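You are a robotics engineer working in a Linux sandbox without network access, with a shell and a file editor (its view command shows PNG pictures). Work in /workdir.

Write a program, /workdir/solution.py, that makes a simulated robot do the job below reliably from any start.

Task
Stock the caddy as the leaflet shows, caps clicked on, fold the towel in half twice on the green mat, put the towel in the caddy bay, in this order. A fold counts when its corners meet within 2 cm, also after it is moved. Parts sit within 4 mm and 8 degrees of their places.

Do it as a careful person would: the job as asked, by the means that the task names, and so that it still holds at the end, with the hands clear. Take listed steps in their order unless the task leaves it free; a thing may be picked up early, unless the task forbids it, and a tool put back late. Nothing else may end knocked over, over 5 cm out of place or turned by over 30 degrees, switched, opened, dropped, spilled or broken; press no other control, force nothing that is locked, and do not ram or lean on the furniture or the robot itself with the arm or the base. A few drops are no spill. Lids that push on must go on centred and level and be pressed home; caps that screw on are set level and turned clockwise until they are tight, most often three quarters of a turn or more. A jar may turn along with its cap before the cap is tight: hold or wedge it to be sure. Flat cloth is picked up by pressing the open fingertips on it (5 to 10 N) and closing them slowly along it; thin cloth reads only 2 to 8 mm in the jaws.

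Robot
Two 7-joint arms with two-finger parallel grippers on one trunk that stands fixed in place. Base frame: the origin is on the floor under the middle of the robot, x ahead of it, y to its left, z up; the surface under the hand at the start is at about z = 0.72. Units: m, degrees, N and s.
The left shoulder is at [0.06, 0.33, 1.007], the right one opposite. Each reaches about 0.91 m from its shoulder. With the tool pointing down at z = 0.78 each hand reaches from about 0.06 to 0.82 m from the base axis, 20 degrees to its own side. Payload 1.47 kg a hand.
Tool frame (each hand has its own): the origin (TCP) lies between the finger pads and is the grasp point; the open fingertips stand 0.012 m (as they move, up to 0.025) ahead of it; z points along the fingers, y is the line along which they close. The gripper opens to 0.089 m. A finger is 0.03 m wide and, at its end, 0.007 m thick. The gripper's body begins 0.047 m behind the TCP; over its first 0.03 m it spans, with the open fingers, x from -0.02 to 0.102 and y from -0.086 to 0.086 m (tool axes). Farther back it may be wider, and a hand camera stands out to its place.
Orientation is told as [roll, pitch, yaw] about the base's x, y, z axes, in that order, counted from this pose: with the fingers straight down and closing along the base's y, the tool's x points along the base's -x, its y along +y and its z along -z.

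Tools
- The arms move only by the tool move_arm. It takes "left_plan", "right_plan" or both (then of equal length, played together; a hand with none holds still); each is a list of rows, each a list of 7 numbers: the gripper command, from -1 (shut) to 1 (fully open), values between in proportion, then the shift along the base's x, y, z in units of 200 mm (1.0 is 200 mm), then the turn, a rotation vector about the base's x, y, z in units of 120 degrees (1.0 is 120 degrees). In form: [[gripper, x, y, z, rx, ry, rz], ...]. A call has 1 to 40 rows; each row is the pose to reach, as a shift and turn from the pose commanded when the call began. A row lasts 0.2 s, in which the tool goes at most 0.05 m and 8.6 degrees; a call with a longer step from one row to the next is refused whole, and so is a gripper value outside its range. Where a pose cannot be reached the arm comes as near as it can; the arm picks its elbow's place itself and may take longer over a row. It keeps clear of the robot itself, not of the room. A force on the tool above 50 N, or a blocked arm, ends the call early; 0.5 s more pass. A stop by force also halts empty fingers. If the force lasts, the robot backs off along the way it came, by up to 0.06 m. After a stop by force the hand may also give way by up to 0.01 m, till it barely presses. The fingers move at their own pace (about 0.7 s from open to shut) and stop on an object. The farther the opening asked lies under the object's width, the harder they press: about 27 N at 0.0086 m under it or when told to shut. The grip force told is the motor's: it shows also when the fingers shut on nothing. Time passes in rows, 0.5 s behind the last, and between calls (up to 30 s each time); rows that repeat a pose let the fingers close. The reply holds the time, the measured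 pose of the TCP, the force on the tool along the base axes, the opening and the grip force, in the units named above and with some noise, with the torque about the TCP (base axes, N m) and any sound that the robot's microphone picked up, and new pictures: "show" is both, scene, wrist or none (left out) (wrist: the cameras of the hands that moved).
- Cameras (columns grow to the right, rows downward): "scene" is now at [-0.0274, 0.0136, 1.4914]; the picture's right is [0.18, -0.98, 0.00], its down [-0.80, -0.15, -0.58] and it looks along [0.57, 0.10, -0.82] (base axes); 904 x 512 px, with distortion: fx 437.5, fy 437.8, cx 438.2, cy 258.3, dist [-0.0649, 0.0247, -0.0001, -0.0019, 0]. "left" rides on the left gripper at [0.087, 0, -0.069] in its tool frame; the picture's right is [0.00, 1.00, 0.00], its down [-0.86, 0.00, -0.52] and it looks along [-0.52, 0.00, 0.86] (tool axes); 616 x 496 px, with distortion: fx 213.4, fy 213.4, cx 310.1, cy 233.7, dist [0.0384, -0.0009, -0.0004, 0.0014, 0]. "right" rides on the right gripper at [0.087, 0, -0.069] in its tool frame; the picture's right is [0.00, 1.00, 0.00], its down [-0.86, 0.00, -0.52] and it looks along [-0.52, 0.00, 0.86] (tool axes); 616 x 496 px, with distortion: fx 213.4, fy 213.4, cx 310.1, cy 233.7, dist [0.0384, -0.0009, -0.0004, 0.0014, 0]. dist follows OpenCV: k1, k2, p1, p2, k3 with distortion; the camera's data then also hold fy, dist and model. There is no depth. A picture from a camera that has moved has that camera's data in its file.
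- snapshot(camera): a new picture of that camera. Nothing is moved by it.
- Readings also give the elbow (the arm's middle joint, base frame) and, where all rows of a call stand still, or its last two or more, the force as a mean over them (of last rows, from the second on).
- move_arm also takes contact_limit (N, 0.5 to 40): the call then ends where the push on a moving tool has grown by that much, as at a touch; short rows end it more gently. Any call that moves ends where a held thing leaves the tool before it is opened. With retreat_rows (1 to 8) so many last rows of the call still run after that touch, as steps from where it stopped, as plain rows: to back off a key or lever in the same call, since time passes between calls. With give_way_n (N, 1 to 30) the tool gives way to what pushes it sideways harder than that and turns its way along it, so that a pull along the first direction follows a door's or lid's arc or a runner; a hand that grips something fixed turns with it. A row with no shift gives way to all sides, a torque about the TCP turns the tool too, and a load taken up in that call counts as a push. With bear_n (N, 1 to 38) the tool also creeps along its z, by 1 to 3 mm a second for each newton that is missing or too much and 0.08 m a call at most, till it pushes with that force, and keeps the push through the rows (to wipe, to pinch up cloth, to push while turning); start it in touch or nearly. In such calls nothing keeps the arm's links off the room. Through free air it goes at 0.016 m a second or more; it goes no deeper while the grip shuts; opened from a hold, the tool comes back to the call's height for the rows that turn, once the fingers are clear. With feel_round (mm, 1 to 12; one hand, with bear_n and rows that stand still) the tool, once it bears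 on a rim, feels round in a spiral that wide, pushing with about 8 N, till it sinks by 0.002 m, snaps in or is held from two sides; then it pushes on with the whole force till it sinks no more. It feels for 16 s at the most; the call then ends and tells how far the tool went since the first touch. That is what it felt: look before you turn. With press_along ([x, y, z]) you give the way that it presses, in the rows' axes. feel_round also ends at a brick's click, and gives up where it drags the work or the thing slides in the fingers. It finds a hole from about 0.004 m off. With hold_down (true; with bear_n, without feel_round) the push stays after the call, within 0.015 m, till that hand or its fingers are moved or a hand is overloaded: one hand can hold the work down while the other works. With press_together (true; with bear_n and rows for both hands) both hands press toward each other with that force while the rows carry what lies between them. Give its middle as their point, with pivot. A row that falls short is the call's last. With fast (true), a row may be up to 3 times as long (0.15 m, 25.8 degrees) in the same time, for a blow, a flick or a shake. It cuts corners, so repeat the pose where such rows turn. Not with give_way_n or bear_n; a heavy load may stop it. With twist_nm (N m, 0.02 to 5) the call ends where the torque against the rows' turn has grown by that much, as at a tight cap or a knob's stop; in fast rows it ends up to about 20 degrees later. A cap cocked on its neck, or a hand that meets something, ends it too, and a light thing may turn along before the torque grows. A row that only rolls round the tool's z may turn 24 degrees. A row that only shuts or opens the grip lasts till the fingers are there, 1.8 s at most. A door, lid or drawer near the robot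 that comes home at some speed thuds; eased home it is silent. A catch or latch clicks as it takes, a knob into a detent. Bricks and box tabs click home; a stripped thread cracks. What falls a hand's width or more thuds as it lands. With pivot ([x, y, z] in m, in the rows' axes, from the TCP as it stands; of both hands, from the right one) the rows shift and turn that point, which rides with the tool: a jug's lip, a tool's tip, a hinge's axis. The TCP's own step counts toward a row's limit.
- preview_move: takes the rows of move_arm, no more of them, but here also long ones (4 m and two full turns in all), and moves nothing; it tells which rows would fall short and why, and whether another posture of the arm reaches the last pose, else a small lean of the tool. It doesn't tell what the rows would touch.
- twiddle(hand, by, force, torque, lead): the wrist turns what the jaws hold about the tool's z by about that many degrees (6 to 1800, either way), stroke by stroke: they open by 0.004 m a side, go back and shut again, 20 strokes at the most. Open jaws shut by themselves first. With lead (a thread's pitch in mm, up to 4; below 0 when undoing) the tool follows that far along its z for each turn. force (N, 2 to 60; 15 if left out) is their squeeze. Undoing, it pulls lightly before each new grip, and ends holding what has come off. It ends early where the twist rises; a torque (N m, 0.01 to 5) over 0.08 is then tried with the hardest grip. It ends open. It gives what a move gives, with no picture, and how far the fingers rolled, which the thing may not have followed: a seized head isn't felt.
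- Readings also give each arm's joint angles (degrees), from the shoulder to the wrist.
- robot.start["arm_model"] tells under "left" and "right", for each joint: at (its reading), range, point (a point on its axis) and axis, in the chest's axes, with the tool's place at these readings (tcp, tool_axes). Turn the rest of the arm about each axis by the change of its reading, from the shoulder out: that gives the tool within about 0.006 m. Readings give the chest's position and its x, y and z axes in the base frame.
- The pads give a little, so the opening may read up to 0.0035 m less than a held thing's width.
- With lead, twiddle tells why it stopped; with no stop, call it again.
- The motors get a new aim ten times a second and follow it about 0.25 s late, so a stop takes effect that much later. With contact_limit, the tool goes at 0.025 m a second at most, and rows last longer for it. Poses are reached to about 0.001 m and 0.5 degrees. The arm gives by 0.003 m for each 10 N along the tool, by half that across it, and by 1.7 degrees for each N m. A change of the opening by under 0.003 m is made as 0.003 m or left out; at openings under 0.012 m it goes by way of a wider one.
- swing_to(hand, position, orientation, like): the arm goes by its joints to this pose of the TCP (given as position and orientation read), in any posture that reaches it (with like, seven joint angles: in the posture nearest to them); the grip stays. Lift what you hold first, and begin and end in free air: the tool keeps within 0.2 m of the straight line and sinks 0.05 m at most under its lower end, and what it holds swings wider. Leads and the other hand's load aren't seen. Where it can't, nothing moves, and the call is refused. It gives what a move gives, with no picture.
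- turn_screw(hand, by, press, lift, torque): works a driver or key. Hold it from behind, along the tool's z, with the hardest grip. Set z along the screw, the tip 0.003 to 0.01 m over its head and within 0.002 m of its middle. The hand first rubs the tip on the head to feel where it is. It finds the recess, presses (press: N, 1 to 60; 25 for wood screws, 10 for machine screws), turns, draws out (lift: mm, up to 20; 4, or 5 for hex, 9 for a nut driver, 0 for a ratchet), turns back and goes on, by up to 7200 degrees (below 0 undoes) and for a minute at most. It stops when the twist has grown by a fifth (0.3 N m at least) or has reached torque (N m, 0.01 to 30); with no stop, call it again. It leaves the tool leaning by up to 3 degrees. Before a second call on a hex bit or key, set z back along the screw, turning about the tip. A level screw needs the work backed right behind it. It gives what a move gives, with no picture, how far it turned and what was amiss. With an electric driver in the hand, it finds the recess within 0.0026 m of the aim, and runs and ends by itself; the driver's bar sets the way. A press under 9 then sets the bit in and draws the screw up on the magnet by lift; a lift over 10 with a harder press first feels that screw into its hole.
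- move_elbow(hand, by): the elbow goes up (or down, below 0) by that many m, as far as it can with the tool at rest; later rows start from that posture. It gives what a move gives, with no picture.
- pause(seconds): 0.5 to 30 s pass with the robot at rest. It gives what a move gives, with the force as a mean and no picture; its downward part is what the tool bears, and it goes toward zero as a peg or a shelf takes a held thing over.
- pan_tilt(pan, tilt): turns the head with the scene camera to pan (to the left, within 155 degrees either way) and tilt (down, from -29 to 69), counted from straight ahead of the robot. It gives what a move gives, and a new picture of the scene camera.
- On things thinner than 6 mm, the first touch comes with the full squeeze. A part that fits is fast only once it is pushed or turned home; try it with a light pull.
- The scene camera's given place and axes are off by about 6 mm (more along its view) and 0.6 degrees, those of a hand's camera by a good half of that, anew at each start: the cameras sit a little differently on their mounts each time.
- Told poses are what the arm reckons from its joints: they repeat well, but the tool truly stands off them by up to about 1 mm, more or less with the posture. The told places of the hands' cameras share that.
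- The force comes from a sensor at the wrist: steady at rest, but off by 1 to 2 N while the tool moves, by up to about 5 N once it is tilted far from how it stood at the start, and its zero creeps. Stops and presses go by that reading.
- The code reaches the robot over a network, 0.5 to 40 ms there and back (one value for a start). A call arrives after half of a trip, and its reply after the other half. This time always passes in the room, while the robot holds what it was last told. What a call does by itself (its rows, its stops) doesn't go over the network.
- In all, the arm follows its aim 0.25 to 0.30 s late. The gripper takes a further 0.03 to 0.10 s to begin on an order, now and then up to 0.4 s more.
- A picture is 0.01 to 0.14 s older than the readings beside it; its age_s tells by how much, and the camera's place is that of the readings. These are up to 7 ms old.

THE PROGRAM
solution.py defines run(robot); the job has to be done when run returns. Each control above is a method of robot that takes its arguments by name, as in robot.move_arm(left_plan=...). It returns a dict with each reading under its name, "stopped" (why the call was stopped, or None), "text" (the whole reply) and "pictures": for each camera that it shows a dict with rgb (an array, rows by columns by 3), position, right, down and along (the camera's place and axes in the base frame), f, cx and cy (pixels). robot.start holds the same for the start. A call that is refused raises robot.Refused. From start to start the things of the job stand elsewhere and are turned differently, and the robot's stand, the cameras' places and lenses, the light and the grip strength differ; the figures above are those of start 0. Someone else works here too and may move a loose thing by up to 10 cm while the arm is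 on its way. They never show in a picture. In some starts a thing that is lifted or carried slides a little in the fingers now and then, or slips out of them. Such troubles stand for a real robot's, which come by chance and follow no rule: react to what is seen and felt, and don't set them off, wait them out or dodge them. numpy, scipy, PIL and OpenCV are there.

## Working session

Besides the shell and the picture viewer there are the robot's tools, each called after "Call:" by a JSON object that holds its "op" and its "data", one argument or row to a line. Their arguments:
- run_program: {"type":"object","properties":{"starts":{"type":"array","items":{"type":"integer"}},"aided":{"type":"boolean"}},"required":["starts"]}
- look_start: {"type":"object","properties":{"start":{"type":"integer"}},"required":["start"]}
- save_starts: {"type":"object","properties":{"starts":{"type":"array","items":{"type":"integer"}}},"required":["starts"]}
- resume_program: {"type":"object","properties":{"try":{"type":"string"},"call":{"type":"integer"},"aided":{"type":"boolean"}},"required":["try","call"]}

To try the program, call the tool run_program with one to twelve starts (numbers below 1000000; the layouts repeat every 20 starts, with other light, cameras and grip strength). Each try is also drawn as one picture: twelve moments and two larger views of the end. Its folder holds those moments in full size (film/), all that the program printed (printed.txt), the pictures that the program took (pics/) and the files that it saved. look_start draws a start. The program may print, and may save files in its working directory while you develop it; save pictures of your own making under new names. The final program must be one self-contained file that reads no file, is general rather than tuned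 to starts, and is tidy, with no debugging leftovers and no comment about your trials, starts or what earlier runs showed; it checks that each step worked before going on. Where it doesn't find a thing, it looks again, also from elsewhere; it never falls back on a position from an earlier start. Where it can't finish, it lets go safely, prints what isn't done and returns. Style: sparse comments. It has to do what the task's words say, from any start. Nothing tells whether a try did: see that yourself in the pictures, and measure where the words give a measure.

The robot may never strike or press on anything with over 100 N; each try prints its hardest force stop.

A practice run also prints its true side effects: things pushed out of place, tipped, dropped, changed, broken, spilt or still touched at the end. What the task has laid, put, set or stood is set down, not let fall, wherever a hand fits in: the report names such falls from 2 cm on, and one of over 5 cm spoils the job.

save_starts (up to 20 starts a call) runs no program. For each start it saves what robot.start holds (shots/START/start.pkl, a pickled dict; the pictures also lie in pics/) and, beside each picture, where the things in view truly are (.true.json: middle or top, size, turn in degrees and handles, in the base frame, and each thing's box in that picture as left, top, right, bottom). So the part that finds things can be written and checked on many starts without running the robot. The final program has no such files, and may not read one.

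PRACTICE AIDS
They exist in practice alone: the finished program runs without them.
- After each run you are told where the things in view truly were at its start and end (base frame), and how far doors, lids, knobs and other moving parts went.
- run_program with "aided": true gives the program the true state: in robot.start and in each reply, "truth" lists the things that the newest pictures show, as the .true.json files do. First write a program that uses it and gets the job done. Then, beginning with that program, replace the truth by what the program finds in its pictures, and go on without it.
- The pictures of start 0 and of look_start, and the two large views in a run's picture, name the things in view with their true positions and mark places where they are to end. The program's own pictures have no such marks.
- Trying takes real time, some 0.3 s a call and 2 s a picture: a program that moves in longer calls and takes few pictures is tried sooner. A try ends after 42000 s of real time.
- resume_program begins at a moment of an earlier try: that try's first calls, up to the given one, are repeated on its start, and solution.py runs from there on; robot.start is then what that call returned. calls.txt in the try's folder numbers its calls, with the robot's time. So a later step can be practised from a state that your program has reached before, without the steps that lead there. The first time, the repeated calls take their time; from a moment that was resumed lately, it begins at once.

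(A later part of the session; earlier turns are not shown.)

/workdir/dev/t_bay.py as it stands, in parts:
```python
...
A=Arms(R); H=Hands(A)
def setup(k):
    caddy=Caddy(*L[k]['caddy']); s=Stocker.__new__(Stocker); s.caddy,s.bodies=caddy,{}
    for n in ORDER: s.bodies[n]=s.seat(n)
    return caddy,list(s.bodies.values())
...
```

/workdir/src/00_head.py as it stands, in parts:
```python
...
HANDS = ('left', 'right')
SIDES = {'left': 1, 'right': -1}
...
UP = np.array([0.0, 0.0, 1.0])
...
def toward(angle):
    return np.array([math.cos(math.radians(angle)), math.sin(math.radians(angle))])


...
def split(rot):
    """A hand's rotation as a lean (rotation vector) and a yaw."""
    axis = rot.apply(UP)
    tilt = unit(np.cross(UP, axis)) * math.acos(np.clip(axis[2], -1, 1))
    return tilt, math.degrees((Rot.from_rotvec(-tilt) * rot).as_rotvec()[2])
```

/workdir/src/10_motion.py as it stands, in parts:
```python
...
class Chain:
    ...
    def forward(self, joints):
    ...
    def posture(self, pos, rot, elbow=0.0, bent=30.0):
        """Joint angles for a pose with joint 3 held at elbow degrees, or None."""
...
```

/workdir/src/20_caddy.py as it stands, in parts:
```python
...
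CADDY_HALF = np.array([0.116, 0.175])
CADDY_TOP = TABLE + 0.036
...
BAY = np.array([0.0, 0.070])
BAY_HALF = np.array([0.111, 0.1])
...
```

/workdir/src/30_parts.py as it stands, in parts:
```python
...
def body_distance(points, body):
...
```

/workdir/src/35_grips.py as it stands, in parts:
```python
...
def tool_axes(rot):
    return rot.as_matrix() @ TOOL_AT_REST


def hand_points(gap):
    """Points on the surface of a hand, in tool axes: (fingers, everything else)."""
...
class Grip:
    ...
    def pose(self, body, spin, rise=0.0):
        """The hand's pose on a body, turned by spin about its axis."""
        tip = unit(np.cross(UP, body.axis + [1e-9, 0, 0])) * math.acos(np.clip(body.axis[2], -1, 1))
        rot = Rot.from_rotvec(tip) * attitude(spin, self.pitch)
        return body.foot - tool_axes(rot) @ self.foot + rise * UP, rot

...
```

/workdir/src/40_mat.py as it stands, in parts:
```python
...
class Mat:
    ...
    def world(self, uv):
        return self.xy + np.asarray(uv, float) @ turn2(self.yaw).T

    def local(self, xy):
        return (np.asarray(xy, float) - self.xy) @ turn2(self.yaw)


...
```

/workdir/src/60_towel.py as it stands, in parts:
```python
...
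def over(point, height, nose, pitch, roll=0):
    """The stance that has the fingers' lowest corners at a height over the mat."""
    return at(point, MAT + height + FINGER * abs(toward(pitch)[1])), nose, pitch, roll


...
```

```bash
cd /workdir/dev && cat > t_bay2.py <<'E'
exec(open('/workdir/dev/t_bay.py').read().split("def ev(")[0])
SET={k:setup(k) for k in range(20)}
def pair3(middle,height,line,span,form):
    return {h:over(middle+s*toward(line)*span/2,height,line+f[0],f[1],f[2]) for (h,s),f in zip(SIDES.items(),form)}
def skel(h,pos,rot):
    j=A.chain[h].posture(pos,rot,0,bent=10)
    if j is None: return None,999
    p=A.chain[h].forward(np.radians(j))[2]; pts=[p[0],p[3],p[4],p[6],pos+rot.apply(UP)*0.15]
    return np.vstack([np.linspace(a,b,10) for a,b in zip(pts,pts[1:])]),abs(j[6])
def ev(form,k,shift,span=0.102,arms=False):
    caddy,bodies=SET[k]
    across=(caddy.yaw+90)%180; way=toward(across-90)
    out=[1,1,1,1,0,0]
    for s,hh,gap in ((0.03,0.015,0.03),(0.03,0.07,0.03),(-0.03,0.075,0),(-0.075,0.125,0),(-0.1,0.165,0)):
        st=pair3(caddy.world(BAY)+s*way+shift*toward(across),hh,across,span,form); cl={}; sk={}
        for h in HANDS:
            pos,rot=H.pose(h,*st[h]); full=cl[h]=pos+np.vstack(hand_points(gap))@tool_axes(rot).T
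            out[1]=min(out[1],*(body_distance(full,b).min() for b in bodies))
            uv=caddy.local(full[:,:2]); outside=np.linalg.norm(np.maximum(np.abs(uv)-CADDY_HALF,0),axis=-1); inside=(BAY_HALF-np.abs(uv-BAY)).min(-1)
            out[2]=min(out[2],np.where(full[:,2]<CADDY_TOP,inside,np.hypot(outside+np.maximum(inside,0),full[:,2]-CADDY_TOP)).min())
            if arms:
                sk[h],j7=skel(h,pos,rot); out[4]=max(out[4],j7/1000); out[5]=max(out[5],math.degrees(np.linalg.norm(split(rot)[0]))/1000)
                if sk[h] is not None: out[1]=min(out[1],*(body_distance(sk[h][:31],b).min()-0.06 for b in bodies))
        out[0]=min(out[0],cKDTree(cl['left']).query(cl['right'])[0].min())
        if arms and all(v is not None for v in sk.values()): out[3]=min(out[3],cKDTree(sk['left']).query(sk['right'])[0].min())
    return np.array(out)*1000
if __name__=='__main__':
  for ks in ((0,6,14),(9,)):
   for tl in (0,-180):
    for tr in (0,-180):
     def F(x): return ((tl,x[0],x[1]),(tr,x[2],x[3]))
     def f(x):
        e=np.min([ev(F(x),k,x[4]/1000) for k in ks],0)[:3]
        return -(np.minimum(e-[8,0,-8],[16,22,14]).min()+0.1*np.minimum(e,[25,20,10]).sum())+0.05*np.abs(x[:4]).sum()
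     r=optimize.differential_evolution(f,[(-55,55),(-30,30),(-55,55),(-30,30),(-18,18)],maxiter=22,popsize=7,seed=1,polish=False)
     print(ks,tl,tr,r.x.round(),[ev(F(r.x),k,r.x[4]/1000,arms=True).round().astype(int).tolist() for k in ks])
E
time python3 t_bay2.py
```

```text
(0, 6, 14) 0 0 [-26.   0.  10.   0.  10.] [[30, 9, 15, 209, 86, 26], [30, 14, 11, 209, 114, 36], [30, 9, 11, 209, 119, 36]]
(0, 6, 14) 0 -180 [-16.   1.  14.   4.  13.] [[24, 20, 16, 109, 136, 16], [24, 20, 11, 109, 124, 32], [25, 19, 10, 111, 127, 33]]
(0, 6, 14) -180 0 [54.  0. -0. -1. -7.] [[25, 22, 13, 249, 130, 54], [25, 26, 11, 249, 106, 56], [25, 22, 11, 249, 105, 56]]
(0, 6, 14) -180 -180 [52. -1. 15.  7. -2.] [[25, 20, 10, 201, 139, 52], [25, 20, 10, 201, 114, 54], [25, 20, 10, 201, 113, 54]]
(9,) 0 0 [55.  1. 38.  4.  4.] [[27, 14, 20, 176, 147, 44]]
(9,) 0 -180 [ 54.  -0. -31.   2.  16.] [[25, 14, 10, 147, 148, 43]]
(9,) -180 0 [-47.   0.  13.  23. -13.] [[24, 20, 14, 174, 93, 40]]
(9,) -180 -180 [  7.  23. -28.  -1. -16.] [[25, -15, 10, 218, 65, 28]]
real	2m59.705s
user	2m59.816s
sys	0m0.048s
```

```bash
cd /workdir && wc -l src/*.py dev/*.py && ls runs | tail -30
```

```text
    67 src/00_head.py
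   185 src/10_motion.py
   140 src/20_caddy.py
   297 src/30_parts.py
    95 src/35_grips.py
   164 src/40_mat.py
    71 src/50_cloth.py
   352 src/60_towel.py
   393 src/70_stock.py
   102 dev/base.py
    25 dev/cl.py
    24 dev/clr.py
    29 dev/common.py
   111 dev/dbg.py
    21 dev/dry.py
    16 dev/e1.py
     9 dev/e10.py
    25 dev/e11.py
    43 dev/e12.py
    37 dev/e13.py
    17 dev/e14.py
    26 dev/e15.py
    26 dev/e16.py
    22 dev/e17.py
     5 dev/e18.py
    66 dev/e19.py
    32 dev/e2.py
    61 dev/e20.py
    56 dev/e21.py
    79 dev/e22.py
    85 dev/e23.py
    15 dev/e3.py
    31 dev/e30.py
    15 dev/e31.py
    71 dev/e32.py
    51 dev/e35.py
    65 dev/e36.py
    71 dev/e37.py
    18 dev/e38.py
    15 dev/e39.py
    21 dev/e4.py
    40 dev/e5.py
    51 dev/e6.py
    45 dev/e7.py
    33 dev/e8.py
     8 dev/e9.py
    88 dev/f2.py
    16 dev/first.py
   107 dev/harness.py
    46 dev/hem.py
    29 dev/kin.py
    15 dev/layouts.py
    23 dev/lib.py
    30 dev/mock.py
    19 dev/mock2.py
    21 dev/mock3.py
    10 dev/ortho.py
    26 dev/res.py
    18 dev/sheet.py
    16 dev/steps.py
    11 dev/t2.py
    22 dev/t3.py
    27 dev/t35.py
    10 dev/t35b.py
    21 dev/t35c.py
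    18 dev/t35d.py
    33 dev/t36.py
    17 dev/t36b.py
    16 dev/t37.py
    19 dev/t_apex.py
    34 dev/t_bay.py
    36 dev/t_bay2.py
    17 dev/t_caddy.py
    12 dev/t_caps.py
    22 dev/t_held.py
    18 dev/t_inv.py
    12 dev/t_inv2.py
    27 dev/t_low.py
    20 dev/t_parts.py
    33 dev/t_plan.py
     8 dev/t_quad.py
    18 dev/t_room.py
    24 dev/t_seam.py
    28 dev/t_seam2.py
    13 dev/tsheet.py
    10 dev/util.py
  4221 total
034_start170
034_start174
035_start200
035_start201
035_start202
035_start204
035_start205
035_start206
035_start208
035_start210
035_start211
035_start214
035_start215
035_start217
036_start220
036_start221
036_start222
036_start223
036_start225
036_start226
036_start228
036_start229
036_start230
036_start231
036_start234
036_start237
037_start202
038_start202
039_start202
040_start202
```

```bash
cd /workdir && cat src/00_head.py src/10_motion.py
```

```text
"""Stock the cleaning caddy, fold the towel twice on the mat and lay it in the caddy's bay."""
import functools
import itertools
import math

import cv2
import numpy as np
from scipy import ndimage, optimize, stats
from scipy.spatial.transform import Rotation as Rot

TABLE = 0.72
MAT = TABLE + 0.002
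HANDS = ('left', 'right')
SIDES = {'left': 1, 'right': -1}
FULL = 0.089
TOOL_AT_REST = np.diag([-1.0, 1.0, -1.0])
UP = np.array([0.0, 0.0, 1.0])


class Failed(Exception):
    """The job can't be finished."""


class Missed(Exception):
    """A step went wrong, but can be tried again after a fresh look."""


def unit(v):
    return np.asarray(v, float) / max(np.linalg.norm(v), 1e-12)


def at(xy, z):
    return np.array([xy[0], xy[1], z], float)


def heading(v):
    return math.degrees(math.atan2(v[1], v[0]))


def toward(angle):
    return np.array([math.cos(math.radians(angle)), math.sin(math.radians(angle))])


def wrap(angle):
    return (angle + 180) % 360 - 180


def turn2(angle):
    c, s = toward(angle)
    return np.array([[c, -s], [s, c]])


def attitude(yaw, pitch=0.0):
    return Rot.from_euler('xyz', [0, pitch, yaw], degrees=True)


def lean(tilt, direction):
    """Rotation that swings the fingers by tilt degrees toward a compass direction."""
    return Rot.from_rotvec(at(toward(direction - 90), 0) * math.radians(tilt))


def split(rot):
    """A hand's rotation as a lean (rotation vector) and a yaw."""
    axis = rot.apply(UP)
    tilt = unit(np.cross(UP, axis)) * math.acos(np.clip(axis[2], -1, 1))
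    return tilt, math.degrees((Rot.from_rotvec(-tilt) * rot).as_rotvec()[2])


# ---------------------------------------------------------------- cameras and arms

class View:
    """A picture with its camera; fix is the mounting error (shift, rotation vector), gap the hand's opening."""

    def __init__(self, picture, fix=np.zeros(6), gap=None):
        self.picture, self.fix, self.gap = picture, fix, gap
        self.rgb = picture['rgb']
        axes = np.array([picture['right'], picture['down'], picture['along']], float)
        self.pos = np.array(picture['position'], float) + fix[:3] @ axes
        self.axes = Rot.from_rotvec(fix[3:]).as_matrix() @ axes
        self.f = np.array([picture['f'], picture.get('fy', picture['f'])], float)
        self.centre = np.array([picture['cx'], picture['cy']], float)
        self.dist = np.array(picture.get('dist', np.zeros(5)), float)

    def with_fix(self, fix):
        return View(self.picture, fix, self.gap)

    def project(self, points):
        q = (np.asarray(points, float) - self.pos) @ self.axes.T
        depth = np.maximum(q[..., 2], 1e-6)
        x, y = np.clip(q[..., 0] / depth, -2.2, 2.2), np.clip(q[..., 1] / depth, -2.2, 2.2)
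        k1, k2, p1, p2, k3 = self.dist
        r2 = x * x + y * y
        gain = 1 + r2 * (k1 + r2 * (k2 + r2 * k3))
        return np.stack([x * gain + 2 * p1 * x * y + p2 * (r2 + 2 * x * x),
                         y * gain + 2 * p2 * x * y + p1 * (r2 + 2 * y * y)], -1) * self.f + self.centre

    def rays(self, pixels):
        pixels = np.asarray(pixels, float)
        lens = np.array([[self.f[0], 0, self.centre[0]], [0, self.f[1], self.centre[1]], [0, 0, 1]])
        flat = cv2.undistortPointsIter(pixels.reshape(-1, 1, 2), lens, self.dist, None, None, (3, 20, 1e-9))
        rays = np.c_[flat.reshape(-1, 2), np.ones(len(flat))] @ self.axes
        return (rays / np.linalg.norm(rays, axis=1)[:, None]).reshape(pixels.shape[:-1] + (3,))

    def on_level(self, pixels, z):
        rays = self.rays(pixels)
        return self.pos + rays * ((z - self.pos[2]) / rays[..., 2])[..., None]

    def sample(self, image, points, outside=0):
        uv = self.project(points).astype(np.float32)
        grid = uv.reshape(-1, uv.shape[-2], 2)
        values = cv2.remap(image, grid, None, cv2.INTER_LINEAR, borderValue=(outside,) * 4)
        return values.reshape(uv.shape[:-1] + image.shape[2:])


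class Chain:
    """Kinematics of one arm."""

    def __init__(self, model, chest):
        self.at = np.radians(model['at'])
        self.low, self.high = np.radians(model['range']).T
        self.points = np.array(model['point']) + chest
        self.axes = np.array([unit(a) for a in model['axis']])
        self.skews = np.array([np.cross(np.eye(3), a) for a in self.axes])
        self.tcp = np.array(model['tcp']) + chest
        self.tool = Rot.from_matrix(np.array(model['tool_axes']).T).as_matrix()
        self.shoulder = self.points[0]
        self.side = np.sign(self.shoulder[1])

    def forward(self, joints):
        rot, shift, points, axes = np.eye(3), np.zeros(3), [], []
        for axis, skew, point, angle in zip(self.axes, self.skews, self.points, joints - self.at):
            points.append(rot @ point + shift)
            axes.append(rot @ axis)
            step = np.eye(3) + math.sin(angle) * skew + (1 - math.cos(angle)) * skew @ skew
            shift = shift + rot @ (point - step @ point)
            rot = rot @ step
        return rot @ self.tcp + shift, rot @ self.tool, np.array(points), np.array(axes)

    def wrist(self, pos, rot):
        return pos + rot.apply([0, 0, 0.245])

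    def twist(self, pos, rot):
        """Rough angle of the last joint with the elbow up."""
        return wrap(180 + self.side * (split(rot)[1] - heading(self.wrist(pos, rot) - self.shoulder)))

    def posture(self, pos, rot, elbow=0.0, bent=30.0):
        """Joint angles for a pose with joint 3 held at elbow degrees, or None."""
        first = -self.side * heading(self.wrist(pos, rot) - self.shoulder)
        joints = np.radians([first - 0.8 * elbow, 30, elbow, 85, 0, 60, self.twist(pos, rot)])
        aim, free = rot.as_matrix() @ TOOL_AT_REST, [0, 1, 3, 4, 5, 6]
        for _ in range(30):
            tcp, tool, points, axes = self.forward(joints)
            error = np.r_[pos - tcp, 0.3 * cv2.Rodrigues(aim @ tool.T)[0].ravel()]
            if np.linalg.norm(error) < 3e-4:
                joints = np.degrees(joints)
                joints[6] = wrap(joints[6])
                inside = np.all((joints > np.degrees(self.low) + 6) & (joints < np.degrees(self.high) - 6))
                return joints if inside and joints[3] > bent else None
            jacobian = np.c_[np.cross(axes, tcp - points), 0.3 * axes].T[:, free]
            step = jacobian.T @ np.linalg.solve(jacobian @ jacobian.T + 1e-4 * np.eye(6), error)
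            joints[free] += step * min(1, 0.5 / np.abs(step).max())
        return None


class Arms:
    """Absolute moves on top of the robot's relative rows."""

    def __init__(self, robot):
        self.robot = robot
        self.reply = robot.start
        chest = np.array(self.reply['chest position'])
        self.chain = {h: Chain(robot.start['arm_model'][h], chest) for h in HANDS}
        self.gap = {h: FULL for h in HANDS}
        self.aim = {h: self.pose(h) for h in HANDS}
        self.fix = {name: np.zeros(6) for name in (*HANDS, 'scene')}
        self.short = False
        self.snaps = 0

    def pose(self, hand):
        return (np.array(self.reply[hand + '_position'], float),
                Rot.from_euler('xyz', self.reply[hand + '_orientation'], degrees=True))

    def force(self, hand):
        return np.array(self.reply[hand + '_force'], float)

    def opening(self, hand):
        return self.reply[hand + '_opening']

    def look(self, camera):
        picture = self.robot.snapshot(camera=camera)['pictures'][camera]
        return View(picture, self.fix[camera], self.opening(camera) if camera in HANDS else None)

    def line(self, hand, pos=None, rot=None, gap=None, step=0.045, count=None, start=None):
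        """Rows (position, rotation, gap) along a straight line, turning the way the wrist can."""
        pos0, rot0 = start[:2] if start else self.aim[hand]
        pos = pos0 if pos is None else np.array(pos, float)
        rot = rot0 if rot is None else rot
        gap = (start[2] if start else self.gap[hand]) if gap is None else gap
        (tilt0, yaw0), (tilt, yaw) = split(rot0), split(rot)
        chain = self.chain[hand]
        wanted = chain.side * (chain.twist(pos, rot) - chain.twist(pos0, rot0))
        turn = wrap(yaw - yaw0)
        if abs(turn) > 5:
            turn = wanted + wrap(turn - wanted)
        angle = math.hypot(turn, math.degrees(np.linalg.norm(tilt - tilt0)))
        count = max(count or 1, math.ceil(np.linalg.norm(pos - pos0) / step), math.ceil(angle / 7.5))
        return [(pos0 + (pos - pos0) * t, Rot.from_rotvec(tilt0 + (tilt - tilt0) * t) * attitude(yaw0 + turn * t), gap)
                for t in np.arange(1, count + 1) / count]

    def play(self, ways, **options):
        """Run the rows of one or both hands; True if all of them ran."""
        count = max(len(way) for way in ways.values())
        ways = {h: list(way) + [way[-1]] * (count - len(way)) for h, way in ways.items()}
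        first = 0
        while first < count:
            plans = {h: [[min(1.0, 2 * gap / FULL - 1), *((pos - self.aim[h][0]) / 0.2),
                          *(np.degrees((rot * self.aim[h][1].inv()).as_rotvec()) / 120)]
                         for pos, rot, gap in way[first:first + 40]] for h, way in ways.items()}
            size = min(next((i for i, row in enumerate(plan) if np.linalg.norm(row[4:]) > 1.4), len(plan))
                       for plan in plans.values())
            self.reply = self.robot.move_arm(
                **{h + '_plan': np.array(plan[:size]).tolist() for h, plan in plans.items()}, **options)
            first += size
            self.short = 'out of reach' in self.reply['text']
            self.snaps += 'snap' in self.reply['text'] or 'click' in self.reply['text']
            astray = self.short or bool(self.reply['stopped'])
            for h, way in ways.items():
                pos, rot, self.gap[h] = way[first - 1]
                drifted = np.linalg.norm(self.force(h)) < 2 and np.linalg.norm(self.pose(h)[0] - pos) > 0.002
                self.aim[h] = self.pose(h) if astray or drifted or 'bear_n' in options else (pos, rot)
            if astray:
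                return False
        return True

    def move(self, hand, pos=None, rot=None, gap=None, step=0.045, count=None, **options):
        return self.play({hand: self.line(hand, pos, rot, gap, step, count)}, **options)

    def swing(self, hand, pos, rot):
        """Go by the joints to a pose in free air, in a known posture."""
        postures = (self.chain[hand].posture(pos, rot, elbow) for elbow in (0, -20, 20))
        joints = next((joints for joints in postures if joints is not None), None)
        if joints is None:
            return False
        try:
            self.reply = self.robot.swing_to(hand=hand, position=[float(v) for v in pos], like=joints.tolist(),
                                             orientation=rot.as_euler('xyz', degrees=True).tolist())
        except self.robot.Refused:
            return False
        arrived = np.linalg.norm(self.pose(hand)[0] - pos) < 0.004 and not self.reply['stopped']
        self.aim[hand] = (np.array(pos, float), rot) if arrived else self.pose(hand)
        return arrived
```

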